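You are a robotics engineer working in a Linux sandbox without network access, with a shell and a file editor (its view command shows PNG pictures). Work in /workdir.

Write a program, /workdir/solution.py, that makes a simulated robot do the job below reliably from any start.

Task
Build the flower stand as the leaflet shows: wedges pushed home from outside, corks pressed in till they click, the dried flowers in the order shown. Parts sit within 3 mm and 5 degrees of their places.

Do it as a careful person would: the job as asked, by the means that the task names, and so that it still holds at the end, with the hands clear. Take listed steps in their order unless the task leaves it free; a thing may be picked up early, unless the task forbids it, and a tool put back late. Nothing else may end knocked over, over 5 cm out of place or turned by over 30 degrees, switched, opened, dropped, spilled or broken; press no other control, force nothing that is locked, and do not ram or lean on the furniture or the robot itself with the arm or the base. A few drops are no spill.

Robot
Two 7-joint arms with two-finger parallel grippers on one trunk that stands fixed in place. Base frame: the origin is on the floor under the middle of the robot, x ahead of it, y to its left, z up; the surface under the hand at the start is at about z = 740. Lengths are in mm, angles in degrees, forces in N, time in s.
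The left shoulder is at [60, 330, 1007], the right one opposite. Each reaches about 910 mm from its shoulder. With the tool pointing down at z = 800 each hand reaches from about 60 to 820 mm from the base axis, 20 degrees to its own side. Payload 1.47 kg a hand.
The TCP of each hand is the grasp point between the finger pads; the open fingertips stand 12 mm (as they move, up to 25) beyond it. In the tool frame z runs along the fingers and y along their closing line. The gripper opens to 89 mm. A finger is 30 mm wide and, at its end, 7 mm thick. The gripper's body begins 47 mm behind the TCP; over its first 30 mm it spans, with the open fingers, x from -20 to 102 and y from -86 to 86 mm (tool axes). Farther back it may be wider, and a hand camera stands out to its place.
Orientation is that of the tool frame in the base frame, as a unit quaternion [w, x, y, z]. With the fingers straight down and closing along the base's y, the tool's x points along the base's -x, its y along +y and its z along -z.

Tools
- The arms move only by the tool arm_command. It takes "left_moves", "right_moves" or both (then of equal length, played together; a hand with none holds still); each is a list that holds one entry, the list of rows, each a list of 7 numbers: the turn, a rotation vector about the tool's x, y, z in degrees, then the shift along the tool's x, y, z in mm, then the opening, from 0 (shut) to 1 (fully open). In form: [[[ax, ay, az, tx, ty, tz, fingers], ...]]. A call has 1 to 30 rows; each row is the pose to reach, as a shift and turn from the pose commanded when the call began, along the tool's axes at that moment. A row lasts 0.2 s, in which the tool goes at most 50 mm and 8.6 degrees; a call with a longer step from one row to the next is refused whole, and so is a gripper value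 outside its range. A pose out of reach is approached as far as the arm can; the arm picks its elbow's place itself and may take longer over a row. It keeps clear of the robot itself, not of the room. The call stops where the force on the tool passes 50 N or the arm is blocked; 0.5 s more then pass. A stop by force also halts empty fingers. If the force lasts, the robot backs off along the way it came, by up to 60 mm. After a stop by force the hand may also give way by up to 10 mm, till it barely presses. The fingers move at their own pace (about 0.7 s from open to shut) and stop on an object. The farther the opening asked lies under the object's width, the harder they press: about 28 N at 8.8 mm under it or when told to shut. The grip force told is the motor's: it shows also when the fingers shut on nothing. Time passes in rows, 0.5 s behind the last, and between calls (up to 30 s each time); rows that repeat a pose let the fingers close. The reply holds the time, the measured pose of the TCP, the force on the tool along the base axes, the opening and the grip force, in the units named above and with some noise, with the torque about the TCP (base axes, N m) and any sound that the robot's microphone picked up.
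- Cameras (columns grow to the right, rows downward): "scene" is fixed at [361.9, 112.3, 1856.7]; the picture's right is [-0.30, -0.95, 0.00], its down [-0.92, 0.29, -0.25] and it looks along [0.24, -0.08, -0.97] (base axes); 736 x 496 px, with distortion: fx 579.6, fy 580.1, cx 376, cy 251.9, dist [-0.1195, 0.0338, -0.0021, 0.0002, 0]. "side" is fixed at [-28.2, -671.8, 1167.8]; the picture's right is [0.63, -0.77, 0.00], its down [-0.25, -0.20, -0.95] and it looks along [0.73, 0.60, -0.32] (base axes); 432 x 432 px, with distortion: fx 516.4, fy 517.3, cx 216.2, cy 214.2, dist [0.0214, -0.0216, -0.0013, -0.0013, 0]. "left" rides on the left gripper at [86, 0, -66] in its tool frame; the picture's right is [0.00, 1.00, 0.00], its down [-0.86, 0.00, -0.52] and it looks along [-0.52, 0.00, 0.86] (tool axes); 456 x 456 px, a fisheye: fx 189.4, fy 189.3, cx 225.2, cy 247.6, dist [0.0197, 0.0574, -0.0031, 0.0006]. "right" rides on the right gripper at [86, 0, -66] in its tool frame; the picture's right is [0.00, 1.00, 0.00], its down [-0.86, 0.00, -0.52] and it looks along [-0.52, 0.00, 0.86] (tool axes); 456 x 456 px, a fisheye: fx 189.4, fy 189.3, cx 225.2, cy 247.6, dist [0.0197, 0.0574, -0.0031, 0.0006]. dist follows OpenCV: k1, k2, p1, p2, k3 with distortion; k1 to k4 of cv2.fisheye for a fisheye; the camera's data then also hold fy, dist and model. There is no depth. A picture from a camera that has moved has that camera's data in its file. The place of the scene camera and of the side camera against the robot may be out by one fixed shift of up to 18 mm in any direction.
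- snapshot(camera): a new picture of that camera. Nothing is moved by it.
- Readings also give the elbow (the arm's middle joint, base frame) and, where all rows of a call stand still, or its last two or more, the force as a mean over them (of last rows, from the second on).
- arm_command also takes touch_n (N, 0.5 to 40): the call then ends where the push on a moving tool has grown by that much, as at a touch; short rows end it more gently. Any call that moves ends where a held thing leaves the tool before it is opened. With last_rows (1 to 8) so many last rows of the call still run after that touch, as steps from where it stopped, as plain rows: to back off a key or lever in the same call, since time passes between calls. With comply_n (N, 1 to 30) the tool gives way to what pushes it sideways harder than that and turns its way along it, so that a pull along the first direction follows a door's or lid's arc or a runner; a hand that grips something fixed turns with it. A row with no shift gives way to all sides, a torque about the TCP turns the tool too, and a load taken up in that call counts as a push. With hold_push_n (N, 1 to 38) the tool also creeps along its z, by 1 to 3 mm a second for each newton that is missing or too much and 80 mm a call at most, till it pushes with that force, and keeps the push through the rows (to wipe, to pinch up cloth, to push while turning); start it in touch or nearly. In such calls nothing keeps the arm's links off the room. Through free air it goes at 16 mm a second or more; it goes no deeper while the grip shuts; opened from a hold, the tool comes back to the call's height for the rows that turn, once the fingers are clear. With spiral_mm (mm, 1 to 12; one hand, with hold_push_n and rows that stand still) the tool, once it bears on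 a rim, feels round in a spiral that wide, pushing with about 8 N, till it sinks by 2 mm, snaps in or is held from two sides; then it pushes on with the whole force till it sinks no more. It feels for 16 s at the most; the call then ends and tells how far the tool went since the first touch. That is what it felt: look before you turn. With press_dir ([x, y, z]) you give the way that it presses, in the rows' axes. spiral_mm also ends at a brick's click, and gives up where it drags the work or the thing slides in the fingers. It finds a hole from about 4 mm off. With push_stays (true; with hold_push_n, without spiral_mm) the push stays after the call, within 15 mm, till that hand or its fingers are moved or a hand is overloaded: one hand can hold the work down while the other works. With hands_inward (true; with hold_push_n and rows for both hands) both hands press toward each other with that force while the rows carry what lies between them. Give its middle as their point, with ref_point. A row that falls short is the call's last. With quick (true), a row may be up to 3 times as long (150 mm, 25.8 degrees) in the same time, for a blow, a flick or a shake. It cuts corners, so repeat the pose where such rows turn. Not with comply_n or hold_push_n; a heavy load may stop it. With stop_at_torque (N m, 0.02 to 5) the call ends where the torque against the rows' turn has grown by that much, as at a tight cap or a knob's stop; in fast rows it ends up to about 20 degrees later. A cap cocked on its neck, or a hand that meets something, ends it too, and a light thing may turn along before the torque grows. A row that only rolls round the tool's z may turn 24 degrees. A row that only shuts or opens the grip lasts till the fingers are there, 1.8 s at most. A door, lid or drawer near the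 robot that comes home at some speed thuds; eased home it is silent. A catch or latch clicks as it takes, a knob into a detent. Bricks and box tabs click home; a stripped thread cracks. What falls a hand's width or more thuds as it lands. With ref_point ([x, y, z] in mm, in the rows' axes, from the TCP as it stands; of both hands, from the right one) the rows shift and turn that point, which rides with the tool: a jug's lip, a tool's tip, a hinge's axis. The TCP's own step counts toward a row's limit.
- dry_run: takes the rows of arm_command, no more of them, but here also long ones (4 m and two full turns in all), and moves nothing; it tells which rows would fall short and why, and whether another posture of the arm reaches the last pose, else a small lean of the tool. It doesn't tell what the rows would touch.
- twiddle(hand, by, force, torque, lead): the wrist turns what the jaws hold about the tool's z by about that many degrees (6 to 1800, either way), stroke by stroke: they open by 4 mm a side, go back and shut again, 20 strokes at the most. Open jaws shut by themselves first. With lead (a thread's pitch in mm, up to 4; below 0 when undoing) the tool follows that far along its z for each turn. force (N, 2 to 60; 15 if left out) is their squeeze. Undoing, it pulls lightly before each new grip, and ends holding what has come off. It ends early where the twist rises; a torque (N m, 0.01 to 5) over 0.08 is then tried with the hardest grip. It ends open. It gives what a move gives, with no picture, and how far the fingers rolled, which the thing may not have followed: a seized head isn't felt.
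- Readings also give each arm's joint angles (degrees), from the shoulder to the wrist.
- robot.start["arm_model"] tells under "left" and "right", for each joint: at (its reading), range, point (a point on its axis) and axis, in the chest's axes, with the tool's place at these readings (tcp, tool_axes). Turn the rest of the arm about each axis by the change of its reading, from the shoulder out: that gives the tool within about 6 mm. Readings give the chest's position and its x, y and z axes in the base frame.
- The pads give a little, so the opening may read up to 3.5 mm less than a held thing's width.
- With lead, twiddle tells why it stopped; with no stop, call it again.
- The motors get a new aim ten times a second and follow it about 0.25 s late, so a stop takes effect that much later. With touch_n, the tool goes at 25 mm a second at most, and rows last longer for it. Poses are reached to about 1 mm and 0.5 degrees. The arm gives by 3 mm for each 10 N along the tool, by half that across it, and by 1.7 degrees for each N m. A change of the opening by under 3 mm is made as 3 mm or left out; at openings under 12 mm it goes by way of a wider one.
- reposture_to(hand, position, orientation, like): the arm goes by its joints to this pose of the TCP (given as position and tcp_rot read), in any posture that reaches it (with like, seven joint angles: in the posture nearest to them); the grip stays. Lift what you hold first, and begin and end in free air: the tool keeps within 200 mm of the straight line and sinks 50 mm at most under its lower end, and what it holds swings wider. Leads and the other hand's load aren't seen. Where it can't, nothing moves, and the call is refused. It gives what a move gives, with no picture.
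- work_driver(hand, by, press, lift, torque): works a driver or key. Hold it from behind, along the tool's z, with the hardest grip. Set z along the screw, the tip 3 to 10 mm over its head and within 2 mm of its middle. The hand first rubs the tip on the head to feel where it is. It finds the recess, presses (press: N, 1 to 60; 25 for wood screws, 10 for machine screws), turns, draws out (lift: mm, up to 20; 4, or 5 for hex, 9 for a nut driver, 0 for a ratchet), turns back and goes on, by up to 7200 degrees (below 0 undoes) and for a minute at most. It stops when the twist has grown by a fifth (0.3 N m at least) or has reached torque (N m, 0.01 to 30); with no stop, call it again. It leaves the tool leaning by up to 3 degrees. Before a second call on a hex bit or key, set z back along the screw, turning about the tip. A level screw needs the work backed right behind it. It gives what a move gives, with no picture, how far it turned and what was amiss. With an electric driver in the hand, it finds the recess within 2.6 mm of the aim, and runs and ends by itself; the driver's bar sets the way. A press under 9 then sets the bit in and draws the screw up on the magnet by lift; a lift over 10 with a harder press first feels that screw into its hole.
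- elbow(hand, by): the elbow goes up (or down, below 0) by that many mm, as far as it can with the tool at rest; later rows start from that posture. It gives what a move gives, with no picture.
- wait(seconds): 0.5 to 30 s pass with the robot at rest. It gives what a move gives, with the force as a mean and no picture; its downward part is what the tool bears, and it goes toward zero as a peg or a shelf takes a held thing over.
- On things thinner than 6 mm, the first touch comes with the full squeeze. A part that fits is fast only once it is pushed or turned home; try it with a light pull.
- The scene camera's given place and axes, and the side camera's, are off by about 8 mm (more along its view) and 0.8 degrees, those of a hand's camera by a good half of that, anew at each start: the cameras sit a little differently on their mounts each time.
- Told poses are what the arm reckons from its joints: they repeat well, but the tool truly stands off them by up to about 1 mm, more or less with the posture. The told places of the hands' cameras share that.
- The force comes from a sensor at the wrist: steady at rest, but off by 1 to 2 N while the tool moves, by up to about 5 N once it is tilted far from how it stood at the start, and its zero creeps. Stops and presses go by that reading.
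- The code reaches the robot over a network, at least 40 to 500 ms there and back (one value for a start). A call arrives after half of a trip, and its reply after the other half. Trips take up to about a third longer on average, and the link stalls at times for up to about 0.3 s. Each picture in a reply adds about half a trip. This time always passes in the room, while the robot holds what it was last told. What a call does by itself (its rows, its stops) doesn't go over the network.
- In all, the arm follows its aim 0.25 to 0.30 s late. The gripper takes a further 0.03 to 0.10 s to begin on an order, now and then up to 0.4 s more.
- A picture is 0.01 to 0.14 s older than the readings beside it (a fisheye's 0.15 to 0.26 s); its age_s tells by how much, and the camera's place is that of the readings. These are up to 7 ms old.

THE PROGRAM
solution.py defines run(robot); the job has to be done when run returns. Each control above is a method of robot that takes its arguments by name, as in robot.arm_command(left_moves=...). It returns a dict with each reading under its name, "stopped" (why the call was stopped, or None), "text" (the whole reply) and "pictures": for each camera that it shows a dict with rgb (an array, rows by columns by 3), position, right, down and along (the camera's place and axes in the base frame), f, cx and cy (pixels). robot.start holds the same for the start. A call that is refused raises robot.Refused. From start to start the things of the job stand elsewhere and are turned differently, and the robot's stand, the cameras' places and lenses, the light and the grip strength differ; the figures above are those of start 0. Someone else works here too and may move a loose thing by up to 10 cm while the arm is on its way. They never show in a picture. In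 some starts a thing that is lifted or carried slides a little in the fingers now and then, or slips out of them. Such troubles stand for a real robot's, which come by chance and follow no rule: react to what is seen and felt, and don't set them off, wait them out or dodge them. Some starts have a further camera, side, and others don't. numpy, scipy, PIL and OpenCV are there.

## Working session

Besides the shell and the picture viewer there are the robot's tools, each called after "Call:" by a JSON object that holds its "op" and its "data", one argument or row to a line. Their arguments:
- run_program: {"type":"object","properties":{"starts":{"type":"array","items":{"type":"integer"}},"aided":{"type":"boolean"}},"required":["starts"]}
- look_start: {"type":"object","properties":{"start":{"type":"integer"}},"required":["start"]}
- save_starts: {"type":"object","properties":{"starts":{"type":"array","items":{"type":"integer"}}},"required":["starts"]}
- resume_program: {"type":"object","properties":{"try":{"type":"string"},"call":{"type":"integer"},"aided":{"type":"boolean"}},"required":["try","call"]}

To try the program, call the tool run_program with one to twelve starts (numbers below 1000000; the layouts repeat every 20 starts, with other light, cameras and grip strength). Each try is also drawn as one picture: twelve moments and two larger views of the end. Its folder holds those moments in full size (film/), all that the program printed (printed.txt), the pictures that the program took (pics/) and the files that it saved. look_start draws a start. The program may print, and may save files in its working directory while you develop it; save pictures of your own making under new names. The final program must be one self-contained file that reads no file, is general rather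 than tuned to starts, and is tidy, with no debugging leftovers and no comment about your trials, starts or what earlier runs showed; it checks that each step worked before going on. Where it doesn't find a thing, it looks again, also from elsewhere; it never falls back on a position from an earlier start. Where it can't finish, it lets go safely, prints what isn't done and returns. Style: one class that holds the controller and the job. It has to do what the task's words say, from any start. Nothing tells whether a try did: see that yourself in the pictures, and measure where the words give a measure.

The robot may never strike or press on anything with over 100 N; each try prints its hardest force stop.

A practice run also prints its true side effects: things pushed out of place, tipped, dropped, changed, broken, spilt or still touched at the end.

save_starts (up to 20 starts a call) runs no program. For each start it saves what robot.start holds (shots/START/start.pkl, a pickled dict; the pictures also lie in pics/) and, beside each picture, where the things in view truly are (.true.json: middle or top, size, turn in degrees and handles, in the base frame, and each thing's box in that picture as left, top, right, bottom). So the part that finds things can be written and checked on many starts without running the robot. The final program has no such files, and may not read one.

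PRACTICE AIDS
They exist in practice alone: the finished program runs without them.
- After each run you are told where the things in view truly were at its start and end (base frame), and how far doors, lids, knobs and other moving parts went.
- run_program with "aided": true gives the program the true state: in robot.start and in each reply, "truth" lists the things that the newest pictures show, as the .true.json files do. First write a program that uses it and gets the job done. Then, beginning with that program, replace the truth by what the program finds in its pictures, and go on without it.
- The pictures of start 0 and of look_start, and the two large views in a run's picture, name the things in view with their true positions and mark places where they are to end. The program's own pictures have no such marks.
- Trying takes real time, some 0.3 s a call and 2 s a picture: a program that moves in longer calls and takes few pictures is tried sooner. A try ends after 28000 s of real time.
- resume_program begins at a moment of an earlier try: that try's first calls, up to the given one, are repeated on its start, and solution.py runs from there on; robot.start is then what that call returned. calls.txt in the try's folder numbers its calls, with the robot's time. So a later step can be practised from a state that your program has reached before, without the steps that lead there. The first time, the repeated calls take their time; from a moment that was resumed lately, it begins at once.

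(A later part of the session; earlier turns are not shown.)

```bash
cd /workdir && cat src/52_track.py src/55_plan.py
```

```text
    def lose(self, thing):
        thing.last, thing.was = self.middle(thing), thing.pose
        thing.pose, thing.seat, thing.clear = None, None, False

    def look(self, hand):
        picture = self.robot.snapshot(camera=hand)['pictures'][hand]
        return self.take_view(hand, picture)

    def look_from(self, hand, tool):
        self.travel(hand, tool)
        return self.look(hand)

    def survey(self):
        """Looks over the whole table with both hands for all that is lost, each time from other places."""
        if self.surveys == 6:
            self.setbacks = np.inf
            raise RuntimeError(', '.join(thing.kind for thing in self.things if thing.pose is None) + ' not found')
        self.surveys += 1
        views = [self.take_view(hand, picture) for hand, picture in self.state.get('pictures', {}).items()
                 if hand in HANDS]
        for hand, side in zip(HANDS, (1, -1)):
            self.openings[hand] = WIDEST
            scatter = (self.surveys > 1) * self.random.uniform(-50, 50, SURVEY_ROUND.shape) * (1, 1, 0)
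            for offset in SURVEY_ROUND * (1, side, 1) + scatter:
                tool = tool_pose(SURVEYED[hand] + offset, heading(-offset), 6) @ shift(-86, 0, 66)
                if self.postures(hand, [tool])[1][0] < np.inf:
                    views.append(self.look_from(hand, tool))
        self.keep('survey', views)  #DBG
        if self.plinth.pose is None and not self.stand()[1:]:
            self.calibrate(views)
        self.recheck(views)
        self.find_lost(views, np.zeros(3), np.inf)
        for thing in self.things:
            if thing.pose is None and 'tray' in thing.kind:
                thing.pose = thing.was
        self.breadth += [y for thing in self.known() for y in carry(thing.pose, thing.shape.corners)[:, 1]]
        self.note_seats()
        self.report('survey', self.things)  #DBG

    def follow_tray(self, tray, views):
        """Fits a tray anew, for it may have been pushed a little, and with it what lies on it."""
        found, corners = Record(**vars(tray)), tray.shape.corners
        free = freedom([found], tray.pose, (6, 6, 0.05), (0.02, 0.02, 2))
        borne = self.agreement(self.fit([found], views, [free], SHADE_STAGES, self.known(tray)), [found])
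        self.log('tray', tray.kind, np.round([borne], 2), (found.pose - tray.pose)[:3, 3].round(1))  #DBG
        if borne > 0.35 and norm(carry(found.pose, corners) - carry(tray.pose, corners)).max() > 3.5:
            to_tray = inverse(tray.pose)
            for thing in self.known(*self.stand()):
                if np.abs(carry(to_tray, self.middle(thing))[:2]).max() < 120:
                    thing.pose = found.pose @ to_tray @ thing.pose

    def recheck(self, views):
        """Loses those things that the views show not to be where they were."""
        for thing in self.obstacles():
            if not among(thing, self.stand()) and self.fill(thing, views) < -0.2:
                self.log('gone', thing.kind, self.fill(thing, views))  #DBG
                self.lose(thing)

    def inspect(self, sought):
        """Looks closely, from three sides, at the place where a thing was lost, for it and for others lost near by."""
        place, sought.last = sought.last, None
        place[2] = min(place[2], max(TABLE, self.relief(self.obstacles())[-1].ravel()[cells(place)]) + 30)
        hand, tools = self.vantages(HANDS, place, 3)
        views = [self.look_from(hand, tool) for tool in tools]
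        self.keep('inspect', views, place=place)  #DBG
        for tray in self.known():
            if 'tray' in tray.kind and norm(self.middle(tray) - place) < 200:
                self.follow_tray(tray, views)
        self.recheck(views)
        lost = [thing for thing in self.things if thing.pose is None]
        near = [thing for thing in lost
                if thing is sought or thing.last is not None and norm((thing.last - place)[:2]) < 140]
        self.find_lost(views, place, 140, [thing.kind for thing in near])
        for thing in lost:
            thing.clear = thing.pose is not None and norm(self.middle(thing) - place) < 60
            if thing.pose is not None or thing.last is not None and norm((thing.last - place)[:2]) < 60:
                thing.last = None
        self.note_seats()
        self.report('inspect', lost)  #DBG

    def confirm(self, thing, view):
        """Fits a thing anew just before it is taken, and makes sure that it still is where it was."""
        before, others = thing.pose, self.known(thing)
        if thing.level:
            free = freedom([thing], pose(self.middle(thing)), (2.5, 2.5, 0.3), (0.03, 0.03, 3))
        elif thing.kind in FLOWERS:
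            free = freedom([thing], thing.pose @ shift(z=25), 0.7, (1, 1, 0.1))
        else:
            free = freedom([thing], pose(self.middle(thing)), 1, 1)
        self.keep('confirm', [view], thing=thing)  #DBG
        samples = self.fit([thing], [view], [free], STAGES if thing.shape.colour != 'slate' else FINE_STAGES, others)
        thing.edges, thing.fill = self.agreement(samples, [thing]), self.fill(thing, [view])
        self.log('confirm', thing.kind, 'edges %.2f fill %.2f moved %.1f' % (thing.edges, thing.fill, apart(before, thing.pose)))  #DBG
        self.report('confirm', [thing])  #DBG
        faint = thing.clear or thing.kind == 'tube'
        doubtful = thing.edges < (0.35 if not faint else 0.3 if thing.fill < -0.1 else 0.18)
        if doubtful or norm(carry(before, thing.shape.middle) - self.middle(thing)) > 4:
            self.lose(thing)
            self.recheck([view])
            raise RuntimeError(f'the {thing.kind} is not where it was')

    # ------------------------------------------------------------ keeping track of the stand

    def nominal(self, kind, seat, short=0.0):
        """The pose of a part in its seat, or so far short of it, by the plinth alone."""
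        return self.plinth.pose @ STEPS[kind].seats[seat] @ pose(short * unit(STEPS[kind].entry))

    def holder(self, kind, seat):
        """The part of the stand that takes a part in this seat."""
        return min([thing for thing in self.stand() if thing.kind == STEPS[kind].into] or [self.plinth],
                   key=lambda thing: apart(thing.pose, self.nominal(kind, seat)))

    def seat_pose(self, kind, seat, short=0.0):
        """The pose of a part in its seat, or so far short of it, by the part that takes it."""
        holder = self.holder(kind, seat)
        off = pose() if holder is self.plinth else holder.pose @ inverse(self.nominal(holder.kind, holder.seat))
        return off @ self.nominal(kind, seat, short)

    def free_seats(self, kind):
        taken = [thing.seat for thing in self.of_kind(kind)]
        return [seat for seat in range(len(STEPS[kind].seats)) if seat not in taken]

    def note_seats(self):
        """Counts those things to the stand that were found in a seat."""
        for thing in self.obstacles():
            if thing.kind in STEPS and thing.seat is None and self.plinth.pose is not None:
                for seat in self.free_seats(thing.kind):
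                    off = inverse(self.nominal(thing.kind, seat)) @ thing.pose
                    slack = 9 if thing.kind in ('wedge', 'tube', *FLOWERS) else 4.5
                    if norm(carry(off, thing.shape.middle) - thing.shape.middle) < slack and off[2, 2] > 0.99:
                        thing.seat, thing.pose = seat, self.nominal(thing.kind, seat)
                        if thing.kind == 'wedge':
                            thing.short, thing.home = max(0, off[0, 3]), thing.home and off[0, 3] < 2

    def fit_stand(self, place, views, stages, taken=None):
        """Fits the stand to the views from this pose of the plinth, and with it the load if it is taken so."""
        parts, before = self.stand(), [thing.pose for thing in self.things]
        self.plinth.pose = pose((*place[:2, 3], TABLE)) @ turn(Z, heading(place[:, 0]))
        for thing in parts[1:]:
            thing.pose = self.nominal(thing.kind, thing.seat, thing.short)
        freedoms = [freedom(parts, self.plinth.pose, (4, 4, 0.5), (0.15, 0.15, 3))]
        freedoms += [freedom([thing], thing.pose, *STEPS[thing.kind].slack) for thing in parts[1:]]
        freedoms += [freedom([view], None, 0.7, 0.15) for view in views[1:]]
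        if taken is not None:
            thing, tool = self.load.thing, self.tool(self.load.hand)
            thing.pose, parts = tool @ inverse(taken), parts + [thing]
            freedoms.append(freedom([thing], tool @ shift(z=15), (0.6, 0.4, 0.6), (0.3, 0.5, 0.3)))
        samples = self.fit(parts, views, freedoms, stages, self.known(*parts))
        result = Record(score=self.agreement(samples, parts), parts=parts, poses=[thing.pose for thing in parts],
                        edges=[self.agreement(samples, [thing]) for thing in parts], taken=taken,
                        seen=[sum(edges.trust.sum() for edges in samples if edges.thing is thing) for thing in parts])
        for thing, old in zip(self.things, before):
            thing.pose = old
        return result

    def search_stand(self, views):
        """The pose of the plinth, some way from where it was, in which the whole stand best matches the views."""
        parts, poses = self.stand()[:7], self.plinth.pose[None]
        for view in views:
            self.cover(view, [])
        for size, count in ((70, 1500), (25, 100), (10, 50), (4, 50)):
            steps = size * self.random.normal(size=(count * len(poses), 3))
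            poses = np.repeat(poses, count, 0) @ motions(steps * (1, 1, 0), steps * (0, 0, 0.4))
            gains = sum(self.silhouette(thing.shape, poses @ inverse(self.plinth.pose) @ thing.pose, views, 2)[0]
                        for thing in parts)
            poses = poses[np.argsort(-gains)[:6]]
        return poses[0]

    def slid_grasp(self, views, stages):
        """How the load sits in the hand if it is free to have slid and swung between the fingers."""
        thing, tool = Record(**vars(self.load.thing)), self.tool(self.load.hand)
        free = freedom([thing], tool @ shift(z=15), (4, 0.4, 4), (0.4, 8, 0.4))
        self.fit([thing], views, [free], stages, self.obstacles())
        return inverse(thing.pose) @ tool

    def sight(self, views, *guesses):
        """Finds the stand, and what a hand holds, precisely; returns whether enough of the stand was in view."""
        self.keep('sight', views, guesses=guesses)  #DBG
        start, taken = self.plinth.pose, self.load.taken if self.load else None
        fits = [self.fit_stand(place, views, FINE_STAGES, taken) for place in (start, *guesses)]
        if self.load and sum(fits[0].seen[:-1]) < 60:
            self.log('sight skipped', round(sum(fits[0].seen[:-1])))  #DBG
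            return False
        for searching in (False, True):
            best = max(fits, key=lambda fit: fit.score)
            if not searching or best.score < 0.4:
                place = self.fit_stand(self.search_stand(views) if searching else start, views, WIDE_STAGES).poses[0]
                fits.append(self.fit_stand(place, views, FINE_STAGES, taken))
                fits[-1].score -= 0.01 + 5 / (sum(fits[-1].seen) + 5)
        best = max(fits, key=lambda fit: fit.score)
        if self.load and self.load.thing.kind not in FLOWERS:
            slid = max((self.fit_stand(best.poses[0], views, FINE_STAGES, self.slid_grasp(views, stages))
                        for stages in (WIDE_STAGES, SHADE_STAGES)), key=lambda fit: fit.edges[-1])
            self.log('slid', '%.2f %.2f' % (best.edges[-1], slid.edges[-1]), (slid.poses[-1] - best.poses[-1])[:3, 3].round(1), turn_between(best.poses[-1], slid.poses[-1]).round(1))  #DBG
            plain = slid.seen[-1] > (50 if self.load.thing.kind == 'post' else 15)
            if plain and slid.edges[-1] > best.edges[-1] + (0.1 if self.load.missed else 0.2):
                best = slid
        self.log('sight', ' '.join('%.2f' % fit.score for fit in fits), 'SLID' * (best.taken is not taken), 'moved %.1f' % apart(start, best.poses[0]), ' '.join('%s %.2f/%d' % (thing.kind[:4], e, n) for thing, e, n in zip(best.parts, best.edges, best.seen)))  #DBG
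        if best.score < 0.25:
            raise RuntimeError('the stand is not to be made out')
        for thing, place, edges, seen in zip(best.parts, best.poses, best.edges, best.seen):
            thing.pose, thing.edges, thing.seen = place, edges, seen
        if self.load:
            self.load.grasp.pose, self.load.taken = inverse(best.poses[-1]) @ self.tool(self.load.hand), best.taken
        self.report('sight', [best.parts[0], best.parts[-1]])  #DBG
        return True

    def is_missing(self, thing, views, closely):
        """Whether the views speak against a part being in its seat; glass is too faint there to tell."""
        fill = self.fill(thing, views)
        if thing.kind == 'tube' or not closely:
            return thing.kind != 'tube' and fill < -0.45 and thing.edges < 0.2
        return (thing.edges < 0.3 and fill < -0.1 or thing.edges < 0.47 and fill < -0.45
                or thing.kind == 'post' and thing.edges < 0.18 and thing.seen > 25)

    def check_seated(self, things, views):
        """Makes sure that these parts are to be seen in their seats."""
        self.sight(views)
        self.log('check', ' '.join('%s %.2f/%.2f' % (thing.kind[:4], thing.edges, self.fill(thing, views)) for thing in things))  #DBG
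        missing = [thing for thing in things if self.is_missing(thing, views, len(things) == 1)]
        for thing in missing:
            self.lose(thing)
        if missing:
            raise RuntimeError(f'the {missing[0].kind} is not in its seat')

    # ------------------------------------------------------------ planning

    def shoulder(self, hand):
        return self.arms[hand].points[0]

    def reach_costs(self, hand, tools, heights, *ways):
        """The strain of each tool pose and of the poses on the ways from it; infinite where the arm can't do them."""
        costs = np.full(len(tools), np.inf)
        near = np.flatnonzero(norm(tools[:, :3, 3] - 170 * tools[:, :3, 2] - self.shoulder(hand)) < 735)
        if len(near):
            joints, strain = self.postures(hand, tools[near])
            strain += 0.004 * np.abs(joints - self.joints(hand)).sum(1)
            costs[near] = np.where(self.arm_room(heights, hand, joints) > 8, strain, np.inf)
            for way in ways:
                fine = costs[near] < np.inf
                near, joints = near[fine], joints[fine]
                if len(near):
                    farther, strain = self.postures(hand, way[near], joints)
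                    costs[near] += np.where(self.arm_room(heights, hand, farther) > 8, 0.3 * strain, np.inf)
        return costs

    def hold_costs(self, places, options, maps, away, seated=False):
        """What it costs to hold a thing, by place, hand, grasp and symmetry; places holds the symmetries of each.

        The hand has to come and go both along its own axis and by the shift away, which is in the thing's frame at
< truncated lines 252-257 >
...:, :3, :3] @ away if seated else away
        lean, roll = np.degrees(np.arccos(np.clip(-tools[..., 2, 2], -1, 1))), np.degrees(np.abs(tools[..., 2, 1]))
        room = np.full(lean.shape, np.inf)
        for k, grasp in enumerate(options):
            cloud = gripper_cloud(grasp.opening, grasp.width, STAND_OFF)
            left = (lean[:, k] < 93) & (roll[:, k] < 25) & (grasp.short is not None or not seated)
            for heights, cost in zip(maps, (13, 8, 3, 1, 0)):
                for poses in (tools, lifted)[:1 + away[:2].any()]:
                    if left.any():
                        left[left] = self.headroom(heights, poses[:, k][left], cloud) > 0.8
                room[:, k][left] = cost * (0.4 if seated else 1) + grasp.cost / 2
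        costs, clear = np.full((2, *room.shape), np.inf), room < np.inf
        tools, lifted = tools[clear], lifted[clear]
        for cost, hand in zip(costs, HANDS):
            cost[clear] = self.reach_costs(hand, tools, maps[-1], lifted, tools @ shift(z=-STAND_OFF))
        noise = self.random.exponential(0.01 + min(self.setbacks, 3), (2, 1, *room.shape[1:]))
        return np.moveaxis(costs + room + (lean / 70) ** 2 + (roll / 7) ** 2 + noise, 0, 1)

    def best_hold(self, places, options, maps):
        """The hand, the grasp and the one of the places that suit best."""
        costs = self.hold_costs(places[None], options, maps, 30 * Z)[0]
        if costs.min() == np.inf:
            raise RuntimeError('no hand gets at it')
        hand, grasp, place = np.unravel_index(costs.argmin(), costs.shape)
        return HANDS[hand], options[grasp], place

    def free_table(self, things, lowest=TABLE):
        """A flat map of how far each point is from these things, the leaflet, and ground under the lowest height."""
        heights = self.relief(things)[0]
        free = ((lowest <= heights) & (heights <= TABLE)).astype(np.uint8)
        return cv2.distanceTransform(free, cv2.DIST_L2, 5).ravel()

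    def parking_places(self, thing, count):
        """Random poses in which the thing may be put down on the bare table, many of them at its front edge."""
        model, random, ways = thing.shape, self.random, STEPS[thing.kind].parked
        if thing.pose[2, 2] < 0.9 and not self.load or self.giving_up:
            ways = [*ways, pose(axes=thing.pose[:3, :3])]
        spots = random.uniform((self.edge + 50, -450, 0), (790, 450, 0), (30 * count, 3))
        if thing.kind in ('wedge', 'sign'):
            spots[::2, 0] = self.edge + random.uniform(30, 44, 15 * count)
        places = motions(spots, np.outer(random.uniform(0, 360, len(spots)), Z))
        places = places @ random.choice(ways, len(spots)) @ pose(-model.middle)
        points = carry_all(places, np.r_[model.corners, random.choice(model.cloud, 50)])
        places[:, 2, 3] += TABLE - points[:, :len(model.corners), 2].min(1)
        room = np.minimum(self.free_table(self.known(thing))[cells(points)], 520 - np.abs(points[..., 1]))
        return places[room.min(1) > 20][:count]

    @staticmethod
    def variants(thing):
        """The poses in which the thing looks as it does now; the first of a round thing has its y level."""
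        spin = heading(thing.pose[2]) if len(thing.shape.symmetries) > 2 else 0
        return thing.pose @ turn(Z, spin) @ thing.shape.symmetries

    def plan(self, thing, parks=0, more=()):
        """The first move on the cheapest way of a thing to a seat, over so many places on the table if that helps.

        It tells the hand and the grasp, which may be one of those more, the thing's pose as it is to be taken, and
        where it goes: to a seat, turned by a symmetry, if its turn has come, or else to a place on the table.
        """
        model, maps, seats = thing.shape, self.relief(self.known(thing)), self.free_seats(thing.kind)
        usual, poses = len(GRASPS[thing.kind]), self.variants(thing)
        options = GRASPS[thing.kind] + ([self.load.grasp] if self.load else list(more))
        if self.load:
            source = np.full((2, len(options), 1), np.inf)
            source[HANDS.index(self.load.hand), -1] = 0
        else:
            source = self.hold_costs(poses[None], options, maps, 60 * Z)[0]
            source[..., 1:] += DETOUR / 2 * (thing.kind == 'sign')
        goals = np.array([self.seat_pose(thing.kind, seat) @ model.symmetries for seat in seats])
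        seating = self.hold_costs(goals, options, maps, STEPS[thing.kind].entry, True)
        due = thing.kind == self.open_step()[0] and not self.giving_up
        totals = [np.where(due, seating + source.min(2)[..., None] + (self.load.handicap if self.load else 0), np.inf)]
        if parks and source.min() < np.inf:
            places = self.parking_places(thing, parks)[:, None] @ model.symmetries[::1 + len(poses) // 12]
            parking = self.hold_costs(places, options, maps, 60 * Z)
            own = parking[:, :, :usual].min(3).reshape(len(places), -1)
            if thing.kind in FLOWERS:
                parking = self.hold_costs(shift(z=8) @ places, options, maps, 60 * Z)
            onward = DETOUR + (own + seating[:, :, :usual].min((0, 3)).ravel()).min(1)
            onward = np.minimum(onward, DETOUR + (own + (own + onward[:, None]).min(0)).min(1))
            onward = onward if due and not more else np.minimum(onward, 60)
            totals.append(parking + source.min(2)[..., None] + onward[:, None, None, None])
        total = min(totals, key=np.min)
        place, hand, grasp, symmetry = np.unravel_index(total.argmin(), total.shape)
        move = Record(cost=total.min(), thing=thing, hand=HANDS[hand], grasp=options[grasp], seat=None,
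                      pose=poses[source[hand, grasp].argmin()])
        if total is totals[0]:
            move.seat, move.symmetry = seats[place], model.symmetries[symmetry]
        else:
            move.place = places[place, symmetry]
        return move

    def loose_grasps(self, thing):
        """Random grasps from above that get some hold of the thing as it lies: enough to take it to a freer place."""
        random, count = self.random, 9000 // min(len(thing.shape.symmetries), 8)
        points = carry(thing.pose, random.permutation(thing.shape.cloud)[:600])
        lines = [heading(axis) for other in (thing, *self.of_kind('parts tray')) if other.pose is not None
                 for axis in other.pose[:3, :3].T if abs(axis[2]) < 0.6]
        yaws = random.choice(lines, count) + 7.5 * random.integers(48, size=count) * (random.random(count) < 0.8)
        leans = random.choice((0, 0, 6, 12, 20, 30, 45), count) * random.choice((-1, 1), count)
        tips = (motions(random.choice(points, count), np.outer(yaws + 90 * random.integers(4, size=count), Z))
                @ motions(random.uniform((-14, 0, -10), (14, 0, -2), (count, 3)), np.outer(180 - leans, Y)))
        tips[:, 2, 3] = np.maximum(tips[:, 2, 3], max(TABLE, points[:, 2].min()) + 1.3 + 16 * np.abs(tips[:, 2, 0]))
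        found = []
        for tip in tips:
            local = (points - tip[:3, 3]) @ tip[:3, :3]
            between = local[(np.abs(local[:, 0]) < 17) & (local[:, 2] < 0.5)]
            if len(between) < 10 or local[:, 2].min() < -42:
                continue
            ends = between[:, 1].min(), between[:, 1].max()
            on_pads = between[(np.abs(between[:, 0]) < 11) & (between[:, 2] < -2.5)]
            patches = [on_pads[np.abs(on_pads[:, 1] - end) < 0.6] for end in ends]
            if all(map(len, patches)):
                a, b = (patch.mean(0) for patch in patches)
                width, askew = 2 * round((ends[1] - ends[0]) / 2), norm((a - b) * (1, 0, 1)) / norm(a - b)
                lever = norm(carry(tip, (a + b) / 2) - self.middle(thing))
                if 4 < width < 70 and askew < 0.5:
                    grip = inverse(self.variants(thing)[0]) @ tip @ shift(0, sum(ends) / 2, -fingertip(width))
                    found.append(Record(pose=grip, width=width, least=2, opening=width + 8, short=None,
                                        cost=8 * askew + (lever / 25) ** 2 - 14 / max(a[2], b[2])))
        return found

    def way_out(self, thing, *waiting):
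        """A move that takes the thing out of a tight spot, or one that first takes away what is in the way of that."""
        near = [(norm((self.middle(other) - self.middle(thing))[:2]), other)
                for other in self.known(thing, *waiting, *self.stand()) if other.kind in STEPS]
        near = [other for distance, other in sorted(near, key=lambda pair: pair[0]) if distance < 220]
        options, costs = GRASPS[thing.kind] + ([] if thing.kind in FLOWERS else self.loose_grasps(thing)), []
        for count in range(len(near) + 1):
            maps = self.relief(self.known(thing, *near[:count]))
            costs.append(self.hold_costs(self.variants(thing)[None], options, maps, 60 * Z).min((0, 1, 3)))
            if costs[-1].min() < 9:
                break
        count = np.argmin(np.min(costs, 1) + 4 * np.sqrt(np.arange(len(costs))))
        self.log('way out', thing.kind, len(options), np.min(costs, 1).round(1), [other.kind for other in near[:count]])  #DBG
        if count:
            return self.way_out(near[count - 1], thing, *waiting)
        return self.plan(thing, 150, [options[k] for k in np.argsort(costs[0])[:12]])

    def vantages(self, hands, point, count, leans=(0, 25), backs=(55, 80, 115, 160, 210)):
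        """A hand and poses of its tool from which it sees the point closely and from different sides."""
        rows = np.array([(yaw, lean, back) for yaw in range(0, 360, 20) for lean in leans for back in backs])
        tools = np.array([tool_pose(point, yaw, lean) @ shift(-20, 0, -back) for yaw, lean, back in rows])
        rays = carry_all(tools, np.array([[86, 0, -66]]))[:, 0] - point
        heights, cloud = self.relief(self.obstacles())[-1], gripper_cloud(WIDEST, 0)
        clear = self.headroom(np.maximum(heights, self.safe_height() - 20), tools, cloud) > 20
        hidden = self.depth(point, unit(rays), self.obstacles(), 2.0) < norm(rays)
        choices = []
        for hand in hands:
            costs = rows[:, 2] / 25 + 6 * hidden + self.reach_costs(hand, tools, heights)
            costs = np.where(clear, costs + self.random.random(len(rows)), np.inf)
            joints = self.postures(hand, tools)[0]
            chosen, total = [], 0
            for _ in range(count):
                chosen, total = chosen + [costs.argmin()], total + costs.min()
                costs = costs + 25 * np.maximum(0, unit(rays) @ unit(rays[chosen[-1]]) - 0.6)
            chosen.sort(key=lambda k: joints[k, 6] * -np.sign(self.joints(hand)[6]))
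            choices.append((total, hand, tools[chosen]))
        total, hand, tools = min(choices, key=lambda choice: choice[0])
        if total == np.inf:
            raise RuntimeError('no camera gets a view')
        self.openings[hand] = WIDEST
        return hand, tools

    def site_costs(self, sites, free):
        """How unhandy it is to build with the plinth at each of the poses."""
        parts, rails = (min(HANDS, key=lambda hand: norm(self.shoulder(hand) - self.middle(self.of_kind(kind)[0])))
                        if self.of_kind(kind)[0].pose is not None else side
                        for kind, side in (('parts tray', 'right'), ('dark rail', 'left')))
        row = carry_all(sites, np.array([(x, ROW_Y, 0) for x in (-135, 0, 135)]))
        reaches = np.c_[norm((row - self.shoulder(parts))[..., :2]) - 640,
                        norm((row[:, 1] - self.shoulder(rails))[:, :2]) - 650]
        facing = dot(sites[:, :2, 1], unit((row[:, 1] - self.shoulder(parts) * (1, 0.5, 0))[:, :2]))
        tall = self.free_table([thing for thing in self.known(*self.stand()) if thing.kind in FLOWERS], 0)
        return (((np.maximum(reaches, 0) / 30) ** 2).sum(1) + 8 * (1 - facing)
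                + (np.maximum(0, 130 - tall[cells(row)].min(1)) / 30) ** 2
                + (np.maximum(0, 45 - free[cells(carry_all(sites, self.plinth.shape.corners))].min(1)) / 18) ** 2)

    def drag_ways(self):
        """Clear ways on which the plinth can slide to a handier place, the best first."""
        shares, start = np.linspace(0, 1, 19)[:, None], self.plinth.pose
        free, outline = self.free_table(self.known(*self.stand())), surface([block(244, 100, 0, 0)], 12)
        outline = outline[(np.abs(outline[:, :2]) > (121, 49)).any(1)].astype(np.float32)
        begin = np.array([*start[:2, 3], heading(start[:, 0])])
        ends = self.random.uniform((self.edge + 60, -220, begin[2] - 215), (720, 220, begin[2] + 215), (20000, 3))
        costs = self.site_costs(self.planar(ends), free) + np.abs(ends - begin) @ (0.002, 0.002, 0.003)
        fits = free[cells(carry_all(self.planar(ends), outline))].min(1) > 10
        useful = np.flatnonzero(fits & (costs < self.site_costs(start[None], free)[0] - 1))
        ends = np.repeat(ends[useful[np.argsort(costs[useful])][:1500]], 4, 0)
        bends = self.random.normal(size=ends.shape) * (35, 35, 20) * (np.arange(len(ends)) % 4)[:, None]
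        ways = (1 - shares) * begin + shares * ends[:, None] + 2 * shares * (1 - shares) * bends[:, None]
        ways = self.planar(ways.reshape(-1, 3)).reshape(-1, len(shares), 4, 4)
        room = np.reshape([free[cells(carry_all(way, outline))].min(1) for way in ways.astype(np.float32)],
                          (-1, len(shares)))
        return ways[(room >= np.minimum(8, room[:, :1] - 0.5 + 40 * shares.T)).all(1)]

    def plan_drag(self, post):
        """A hand, its grasp of the post and the plinth's way to a handier place; None if there is none."""
        ways, heights = self.drag_ways(), self.relief(self.known(*self.stand()))[-1]
        grips = STEPS['post'].seats[post.seat] @ np.array([grasp.pose for grasp in DRAGS])
        clouds = [gripper_cloud(grasp.opening, grasp.width, STAND_OFF) for grasp in DRAGS]
        for way in ways[np.unique(np.geomspace(1, len(ways), 25).astype(int)) - 1] if len(ways) else []:
            tools, choices = way[::3] @ grips[:, None], []
            for hand in HANDS:
                joints, strain = self.postures(hand, tools.reshape(-1, 4, 4))
                leaps = np.abs(np.diff(joints.reshape(len(DRAGS), -1, 7), axis=1)).max((1, 2))
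                strain = np.where(leaps < 80, strain.reshape(len(DRAGS), -1).max(1), np.inf)
                choices += [(cost, hand, grasp) for cost, grasp, poses, cloud in zip(strain, DRAGS, tools, clouds)
                            if cost < 10 and self.headroom(heights, poses, cloud).min() > 5]
            if choices:
                return *min(choices, key=lambda choice: choice[0])[1:], way
        return None

    @staticmethod
    def planar(rows):
        """Poses on the table from rows of x, y and yaw."""
        return motions(np.c_[rows[:, :2], np.full(len(rows), TABLE)], np.outer(rows[:, 2], Z))
```

```bash
cd /workdir && cat src/30_arm.py src/32_move.py src/50_world.py
```

```text
    # ------------------------------------------------------------ kinematics

    def read_arm(self, hand):
        start = self.robot.start
        model = start['arm_model'][hand]
        chest = pose(start['chest position'], np.array(start['chest axes']).T)
        axes = unit(np.array(model['axis']) @ chest[:3, :3].T)
        return Record(at=np.array(model['at']), range=np.array(model['range']), axes=axes,
                      skew=np.cross(np.eye(3), axes[:, None]), points=carry(chest, model['point']),
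                      tool=self.tool(hand))

    def forward(self, hand, joints):
        """Tool axes, TCP, joint axes and joint points for each row of joint angles."""
        arm = self.arms[hand]
        change = np.radians(joints - arm.at)[..., None, None]
        turns = np.eye(3) + np.sin(change) * arm.skew + (1 - np.cos(change)) * (arm.skew @ arm.skew)
        frame, offset = np.tile(np.eye(3), (len(joints), 1, 1)), np.zeros((len(joints), 3))
        axes, points = [], []
        for k in range(7):
            axes.append(frame @ arm.axes[k])
            points.append(frame @ arm.points[k] + offset)
            frame = frame @ turns[:, k]
            offset = points[k] - frame @ arm.points[k]
        return (frame @ arm.tool[:3, :3], frame @ arm.tool[:3, 3] + offset,
                np.stack(axes, 1), np.stack(points, 1))

    def tool_poses(self, hand, joints):
        poses = np.tile(pose(), (len(joints), 1, 1))
        poses[:, :3, :3], poses[:, :3, 3], _, _ = self.forward(hand, joints)
        return poses

    @staticmethod
    def strain(joints):
        """How awkward postures are, and the slope of that by joint."""
        beyond = joints - np.clip(joints, EASY_JOINTS[0], EASY_JOINTS[1])
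        return ((joints ** 2) @ JOINT_WEIGHTS + (beyond ** 2).sum(-1) / 200,
                2 * joints * JOINT_WEIGHTS + beyond / 100)

    def upright_posture(self, hand, poses):
        """A first guess at the joints: elbow up, arm in one plane, the last joint turned to suit."""
        arm = self.arms[hand]
        wrist = poses[:, :3, 3] - 240 * poses[:, :3, 2] - arm.points[0]
        joints = np.tile([0.0, 20, 0, 95, 0, 70, 0], (len(poses), 1))
        joints[:, 0] = heading(wrist.T) * arm.axes[0, 2]
        frame, _, axes, _ = self.forward(hand, joints)
        rest = frame.transpose(0, 2, 1) @ poses[:, :3, :3]
        roll = np.degrees(np.arctan2(rest[:, 1, 0] - rest[:, 0, 1], rest[:, 0, 0] + rest[:, 1, 1]))
        joints[:, 6] = roll * np.sum(axes[:, 6] * frame[:, :, 2], -1)
        return joints

    def postures(self, hand, poses, like=None):
        """Joint angles for each pose, and their strain: infinite where the pose is out of reach."""
        poses = np.asarray(poses)
        joints = self.upright_posture(hand, poses) if like is None else np.zeros((len(poses), 7)) + like
        for step in range(22):
            frame, tcp, axes, points = self.forward(hand, joints)
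            twist = Rotation.from_matrix(poses[:, :3, :3] @ frame.transpose(0, 2, 1)).as_rotvec()
            error = np.concatenate([(poses[:, :3, 3] - tcp) / 300, twist], 1)
            columns = np.concatenate([np.cross(axes, tcp[:, None] - points) / 300, axes], 2)
            rows = columns.transpose(0, 2, 1)
            drift = np.zeros_like(joints)
            if like is None and step < 16:
                drift = np.clip(-self.strain(joints)[1], -0.25, 0.25)
            wanted = error[..., None] - rows @ drift[..., None]
            change = drift + (columns @ np.linalg.solve(rows @ columns + 4e-4 * np.eye(6), wanted))[..., 0]
            change /= np.maximum(1, np.abs(change).max(1, keepdims=True) / 0.45)
            joints = np.clip(joints + np.degrees(change), JOINT_LIMITS[0], JOINT_LIMITS[1])
            if like is not None and norm(error).max() < 1e-3:
                break
        return joints, np.where(norm(error) < 4e-3, self.strain(joints)[0], np.inf)

    # ------------------------------------------------------------ moving

    def tool(self, hand):
        axes = Rotation.from_quat(np.roll(self.state[hand + '_tcp_rot'], -1)).as_matrix()
        return pose(self.state[hand + '_position'], axes)

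    def joints(self, hand):
        return np.array(self.state[hand + '_joint angles'])

    def width(self, hand):
        return self.state[hand + '_grip_width']

    def force(self, hand):
        return np.array(self.state[hand + '_wrist_force'])

    def command(self, control, **arguments):
        """Makes a call that moves the robot, and follows what the hand holds."""
        self.state = control(**arguments)
        self.after_call(control, arguments)  #DBG
        self.clicked |= any(sound in str(self.state.get('heard')) for sound in ('snap', 'click'))
        if self.load:
            hand, thing = self.load.hand, self.load.thing
            if 'left the tool' in (self.state['stopped'] or ''):
                self.state = {**self.robot.wait(seconds=1), 'stopped': self.state['stopped']}
            thing.pose = self.tool(hand) @ inverse(self.load.grasp.pose)
            if self.width(hand) < 1.4:
                self.load = None
                self.lose(thing)
                raise RuntimeError(f'the {thing.kind} slipped out of the fingers')
            if self.width(hand) < self.load.grasp.least - 1:
                self.load.grasp.least, self.load.handicap = 0, 60
                raise RuntimeError(f'the {thing.kind} has turned in the fingers')

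    def go(self, hand, *goals, pace=44.0, **options):
        """Moves the tool straight from goal to goal, by so many mm a row; returns how far it ends from the last."""
        steps, last = [], self.tool(hand)
        for goal in goals:
            count = int(max(apart(last, goal) / pace, norm(turn_between(last, goal)) / 7.8)) + 1
            steps, last = steps + [blend(last, goal, (k + 1) / count) for k in range(count)], goal
        steps += [last] * (len(steps) > 1 and not options)
        for some in np.array_split(steps, (len(steps) + 25) // 26):
            start = self.tool(hand)
            rows = [[*turn_between(start, step), *(inverse(start) @ step)[:3, 3], self.openings[hand] / WIDEST]
                    for step in some]
            self.command(self.robot.arm_command, **{hand + '_moves': [np.round(rows, 3).tolist()]}, **options)
            if self.state['stopped'] or apart(self.tool(hand), some[-1]) > 5:
                break
        return apart(self.tool(hand), last)

    def grip(self, hand, opening):
        self.openings[hand] = opening
        self.go(hand, self.tool(hand))

    def feel(self, hand, force, *goals):
        """Goes slowly from goal to goal till the tool meets something; returns how far it ends from the last."""
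        return self.go(hand, *goals, pace=5, touch_n=force)

    def push_down(self, hand, force, aside=np.zeros(3), **options):
        tool = self.tool(hand)
        self.go(hand, *[moved(tool, aside * share) for share in (0.4, 0.8, 1, 1)], hold_push_n=force,
                press_dir=(-tool[2, :3]).round(4).tolist(), **options)

    def ground(self):
        """A height map of the table, the leaflet and the arms' mounts, with room for whatever stands beside the kit."""
        x, y = (np.arange(size) + corner for size, corner in zip(MAP_SIZE, MAP_CORNER))
        leaflet = max(self.edge, 400) + EDGE_TO_LEAFLET
        slope = TABLE + 1.7 * (x - leaflet)
        ahead = np.select([x < 175, x < self.edge - 3, x < leaflet + 35], [TABLE, 0, TABLE], slope)
        beside = np.select([y < min(self.breadth, default=-500) - 100, y > max([395, *self.breadth]) + 200],
                           [TABLE + 60, 2000], 0)
        heights = np.maximum(ahead[:, None].astype(np.float32), beside.astype(np.float32))
        for hand in HANDS:
            cv2.circle(heights, (self.shoulder(hand)[:2] - MAP_CORNER)[::-1].astype(int).tolist(), 115, 1090, -1)
        return heights.ravel()

    def relief(self, things):
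        """Height maps of the ground and these things; each has them wider by a further margin."""
        heights = self.ground()
        for thing in things:
            points = carry(thing.pose, thing.shape.cloud).astype(np.float32)
            np.maximum.at(heights, cells(points), points[:, 2])
        maps = [cv2.morphologyEx(heights.reshape(MAP_SIZE), cv2.MORPH_CLOSE, np.ones((3, 3)))]
        for size in (3, 5, 7, 13):
            maps.append(cv2.dilate(maps[-1], cv2.getStructuringElement(cv2.MORPH_ELLIPSE, (size, size))))
        return maps

    @staticmethod
    def headroom(heights, poses, cloud):
        """For each pose, how far the cloud stays above the height map."""
        points = carry_all(np.asarray(poses, np.float32), cloud)
        return (points[..., 2] - heights.ravel()[cells(points)]).min(1)

    def arm_room(self, heights, hand, joints):
        """For each posture, how far the wrist and the forearm stay above the height map."""
        elbows, wrists = self.forward(hand, joints)[3][:, [3, 5], None].transpose(1, 0, 2, 3)
        points = np.concatenate([wrists + share * (elbows - wrists) + ARM_GIRTH
                                 for share in (0, 0.15, 0.3, 0.5, 0.75, 1)], 1)
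        return (points[..., 2] - heights.ravel()[cells(points)]).min(1)

    def bulk(self, hand):
        """Points on the gripper and on what it holds, in the tool's frame."""
        loaded = self.load and self.load.hand == hand
        widths = round(self.width(hand)), round(self.width(hand) if loaded else self.openings[hand])
        cloud = gripper_cloud(max(widths), min(widths))
        if loaded:
            cloud = np.r_[cloud, carry(inverse(self.load.grasp.pose), self.load.thing.shape.cloud[::5])]
        return cloud.astype(np.float32)

    def obstacles(self):
        return self.known(self.load.thing) if self.load else self.known()

    def safe_height(self):
        """The height to keep above while things stand in unknown places."""
        heights = [thing.shape.corners[:, 2].max() + 25 for thing in self.things if thing.pose is None]
        return TABLE + max(heights, default=0)

    def nearness(self, hand, joints):
        """For each posture of this arm, how far it is from the other arm."""
        bones = []
        for side, angles in ((hand, joints), (other_hand(hand), self.joints(other_hand(hand))[None])):
            frame, tcp, _, points = self.forward(side, angles)
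            camera = tcp + frame @ (95, 0, -60)
            chain = np.stack([points[:, 3], points[:, 5], tcp - 200 * frame[..., 2], tcp, camera], 1)
            bones.append(np.concatenate([chain[:, 1:] + share * (chain[:, :-1] - chain[:, 1:])
                                         for share in (0, 0.33, 0.67)], 1))
        return norm(bones[0][:, :, None] - bones[1][0]).min((1, 2))

    def ascent(self, hand, start, joints):
        """Poses and postures straight above this one; higher up they draw in where the arm is too short."""
        inward = unit((self.shoulder(hand) - start[:3, 3]) * (1, 1, 0))
        poses, postures, pulls = [start], [joints], np.array([0, 8, 16, 28])
        for step in range(12):
            options = [moved(poses[-1], 25 * Z + pull * inward) for pull in pulls]
            found, strain = self.postures(hand, options, postures[-1])
            best = np.argmin(strain + (0.1 if step > 1 else 2) * pulls)
            if np.isinf(strain[best]) or poses[-1][2, 3] > 1150:
                break
            poses, postures = poses + [options[best]], postures + [found[best]]
        return np.array(poses), np.array(postures)

    def route(self, hand, goal, by_rows):
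        """The way to a pose: up, across as low as is clear, and down; by rows if no joint has to swing far."""
        (joints,), (strain,) = self.postures(hand, [goal])
        if np.isinf(strain):
            raise RuntimeError('a pose is out of reach')
        ups, leaving = self.ascent(hand, self.tool(hand), self.joints(hand))
        downs, coming = self.ascent(hand, goal, joints)
        heights, cloud, routes = self.relief(self.obstacles())[-1], self.bulk(hand), []
        lowest = [carry_all(poses, cloud)[..., 2].min(1) for poses in (ups, downs)]
        for level in self.safe_height() + np.arange(0, 400, 15):
            up, down = (min(np.searchsorted(low, level), len(low) - 1) for low in lowest)
            postures, change = np.linspace(leaving[up], coming[down], 41), np.abs(coming[down] - leaving[up])
            across = self.tool_poses(hand, postures)
            across[:, :3, 3] += np.linspace((ups[up] - across[0])[:3, 3], (downs[down] - across[-1])[:3, 3], 41)
            room = min(self.headroom(heights, across, cloud).min(), self.arm_room(heights, hand, postures).min() + 10)
            plain = by_rows and postures[:, 5].min() > 15 and change[2] < 25 and change[4] < 70 and abs(joints[6]) < 160
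            routes.append(Record(room=room, plain=plain, up=ups[:up + 1], across=across, down=downs[down::-1],
                                 postures=np.r_[postures, coming[:down]]))
            if room > 15:
                break
        return max(routes, key=lambda route: route.room)

    def follow(self, hand, *goals):
        """Goes by rows through free air; returns whether the hand got there, and backs off if it met something."""
        if not goals or self.go(hand, *goals) < 4:
            return True
        if 'force' in (self.state['stopped'] or '') or norm(self.force(hand)) > 8:
            self.go(hand, moved(self.tool(hand), 40 * Z), pace=15)
            raise RuntimeError('the hand met something on its way')
        return False

    def swing(self, hand, poses, postures):
        """Goes through these poses by the joints, in pieces that are nearly straight; by rows where that is refused."""
        points = poses[:, :3, 3]
        stray = norm(points - np.linspace(points[0], points[-1], len(points))).max()
        marks = np.linspace(0, len(poses) - 1, 2 + int(np.sqrt(stray / 35))).astype(int)
        for first, last in zip(marks, marks[1:]):
            try:
                self.command(self.robot.reposture_to, hand=hand, position=points[last].tolist(),
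                             orientation=np.roll(Rotation.from_matrix(poses[last, :3, :3]).as_quat(), 1).tolist(),
                             like=postures[last].tolist())
            except self.robot.Refused:
                self.log('REFUSED', hand, points[first].round(), points[last].round(), self.joints(hand).round(), postures[last].round(), len(marks) - 1)  #DBG
                self.follow(hand, *thin_out(poses[first:last + 1]))
            if apart(self.tool(hand), poses[last]) > 15:
                break

    def travel(self, hand, goal, by_rows=True):
        """Takes the hand to a pose in free air."""
        route = self.route(hand, goal, by_rows)
        if goal is not AT_EASE[hand]:
            if route.room < 0:
                self.rest(hand)
                raise RuntimeError('there is no clear way')
            if self.nearness(hand, route.postures).min() < ARMS_APART:
                self.rest(other_hand(hand))
        up, across, down = map(thin_out, (route.up, route.across, route.down))
        if route.plain:
            if not self.follow(hand, *up, route.up[-1], *across, route.down[0], *down, goal):
                self.travel(hand, goal, False)
            return
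        self.follow(hand, *up or route.up)
        self.swing(hand, route.across, route.postures)
        if apart(self.tool(hand), route.down[0]) > 5 or not self.follow(hand, *down):
            raise RuntimeError('the hand did not get there')

    def rest(self, hand):
        if apart(self.tool(hand), AT_EASE[hand]) > 20:
            self.travel(hand, AT_EASE[hand])

    # ------------------------------------------------------------ keeping track of where things are

    def known(self, *left_out):
        return [thing for thing in self.things if thing.pose is not None and not among(thing, left_out)]

    def of_kind(self, kind):
        return [thing for thing in self.things if thing.kind == kind]

    def stand(self):
        """The plinth and all that has been put on it."""
        return [self.plinth, *[thing for thing in self.things if thing.seat is not None]]

    def search_points(self, kind, around, reach):
        """A grid of the points within reach of a place that a thing of that kind might fill."""
        model = SHAPES[kind]
        heights = {round(level + z - carry(rest, model.corners)[:, 2].min()) for rest in model.rests
                   for level in model.levels[:2] for z in [carry(rest, model.middle)[2]]}
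        if kind in ('post', 'tube'):
            heights |= {25, 80}
        if reach < 400 and kind not in FLAT_THINGS:
            heights |= {30, 45, 60, 80, 100, 120, 135}
        step = np.clip(model.span / 6, 4, 12)
        points = np.stack(np.meshgrid(self.edge + np.arange(10, 480, step), np.arange(-700, 600, step),
                                      TABLE + np.array(sorted(heights))), -1).reshape(-1, 3)
        return points[norm(points[:, :2] - around[:2]) < reach].astype(np.float32)

    def find_lost(self, views, around, reach, kinds=KIT):
        """Searches the views, within reach of a place, for the things whose whereabouts are unknown."""
        for view in views:
            self.cover(view, self.known())
        for kind in dict.fromkeys(kinds):
            lost = [thing for thing in self.of_kind(kind) if thing.pose is None]
            found = self.as_laid_out(kind, views) if lost and kind in LAID_OUT else []
            if lost and not found:
                found = self.search(kind, len(lost), views, self.known(), self.search_points(kind, around, reach))
            for thing, match in zip(lost, found):
                thing.pose, thing.level = match.pose, match.level

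    def as_laid_out(self, kind, views):
        """The thing in its place on the tray, if the views show it there."""
        holder, places = LAID_OUT[kind]
        holder, fits = self.of_kind(holder)[0], []
        for place in places * (holder.pose is not None):
            thing = Record(kind=kind, shape=SHAPES[kind], pose=holder.pose @ place, level=kind not in FLOWERS)
            if thing.level:
                free, stages = freedom([thing], thing.pose, (1, 0.6, 0.1), (0.1, 0.05, 0.5)), STAGES[2:]
            else:
                free, stages = freedom([thing], thing.pose @ shift(z=25), 0.3, (2, 2, 0.1)), STAGES
            fits.append(self.rate(thing, self.best_views(views, self.middle(thing), 5), free, stages, self.known()))
            self.log('laid out', kind, 'fill %.2f edges %.2f' % (thing.fill, thing.edges))  #DBG
        found = sorted([thing for thing in fits if thing.edges > 0.22 and (thing.fill > 0.2 or kind == 'sign')],
                       key=lambda thing: -thing.score)[:1]
        for view in views:
            self.cover(view, found, afresh=False)
        return found

    def sight_fingers(self, hand, views):
        """Shifts a camera on its mount till the open fingers lie where its pictures show them."""
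        black = 1 - 2 * np.minimum(np.max([view.shades[..., 0] for view in views], 0), 1)
        fingers, nothing = Record(pose=pose(), shape=OPEN_FINGERS), Record(pose=shift(z=-1000), shape=OPEN_FINGERS)
        fits = [(0.3, self.mounts[hand])]
        for aside in (0, -10, 10):
            view = Record(pose=moved(self.mounts[hand], aside * Y), lens=views[0].lens, rgb=views[0].rgb,
                          colours={'black': black}, gripper=nothing)
            samples = self.fit([fingers], [view], [freedom([view], None, 6, 0.01)], OUTLINE_STAGES)
            fits.append((self.agreement(samples, [fingers]), view.pose))
        mount = max(fits, key=lambda fit: fit[0])[1]
        self.log('fingers', hand, np.round([fit[0] for fit in fits], 2), (inverse(self.mounts[hand]) @ mount)[:3, 3].round(1))  #DBG
        for view in views:
            view.pose = view.pose @ inverse(self.mounts[hand]) @ mount
        self.mounts[hand] = mount

    def calibrate(self, views):
        """Finds the large things and, by them and the fingers, how the cameras truly sit on the hands."""
        own = {hand: [view for view in views if view.hand == hand] for hand in HANDS}
        for hand in HANDS:
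            self.sight_fingers(hand, own[hand])
        self.find_edge(views)
        for hand in HANDS:
            self.balance_white(hand, own[hand])
        for self.sure, kinds, stages in ((0.0, LARGE_THINGS[:2], [(reach, True) for reach in (12, 10, 8, 6, 4, 3)]),
                                         (0.4, LARGE_THINGS, [(reach, False) for reach in (5, 4, 3, 2, 2, 1.5)])):
            for thing in self.things:
                thing.pose = None
            self.find_lost(views, np.zeros(3), np.inf, kinds)
            mounts = [freedom(own[hand], None, 0.5, 0.7) for hand in HANDS]
            shakes = [freedom([view], None, 0.3, 0.08) for view in views]
            places = [freedom([thing], thing.pose, (8, 8, 0.05), (0.02, 0.02, 3)) for thing in self.known()]
            self.fit(self.known(), views, mounts + shakes + places, stages)
            for hand, mount in zip(HANDS, mounts):
                self.mounts[hand] = self.mounts[hand] @ mount.motion
                self.sight_fingers(hand, own[hand])
            self.find_edge(views)
```

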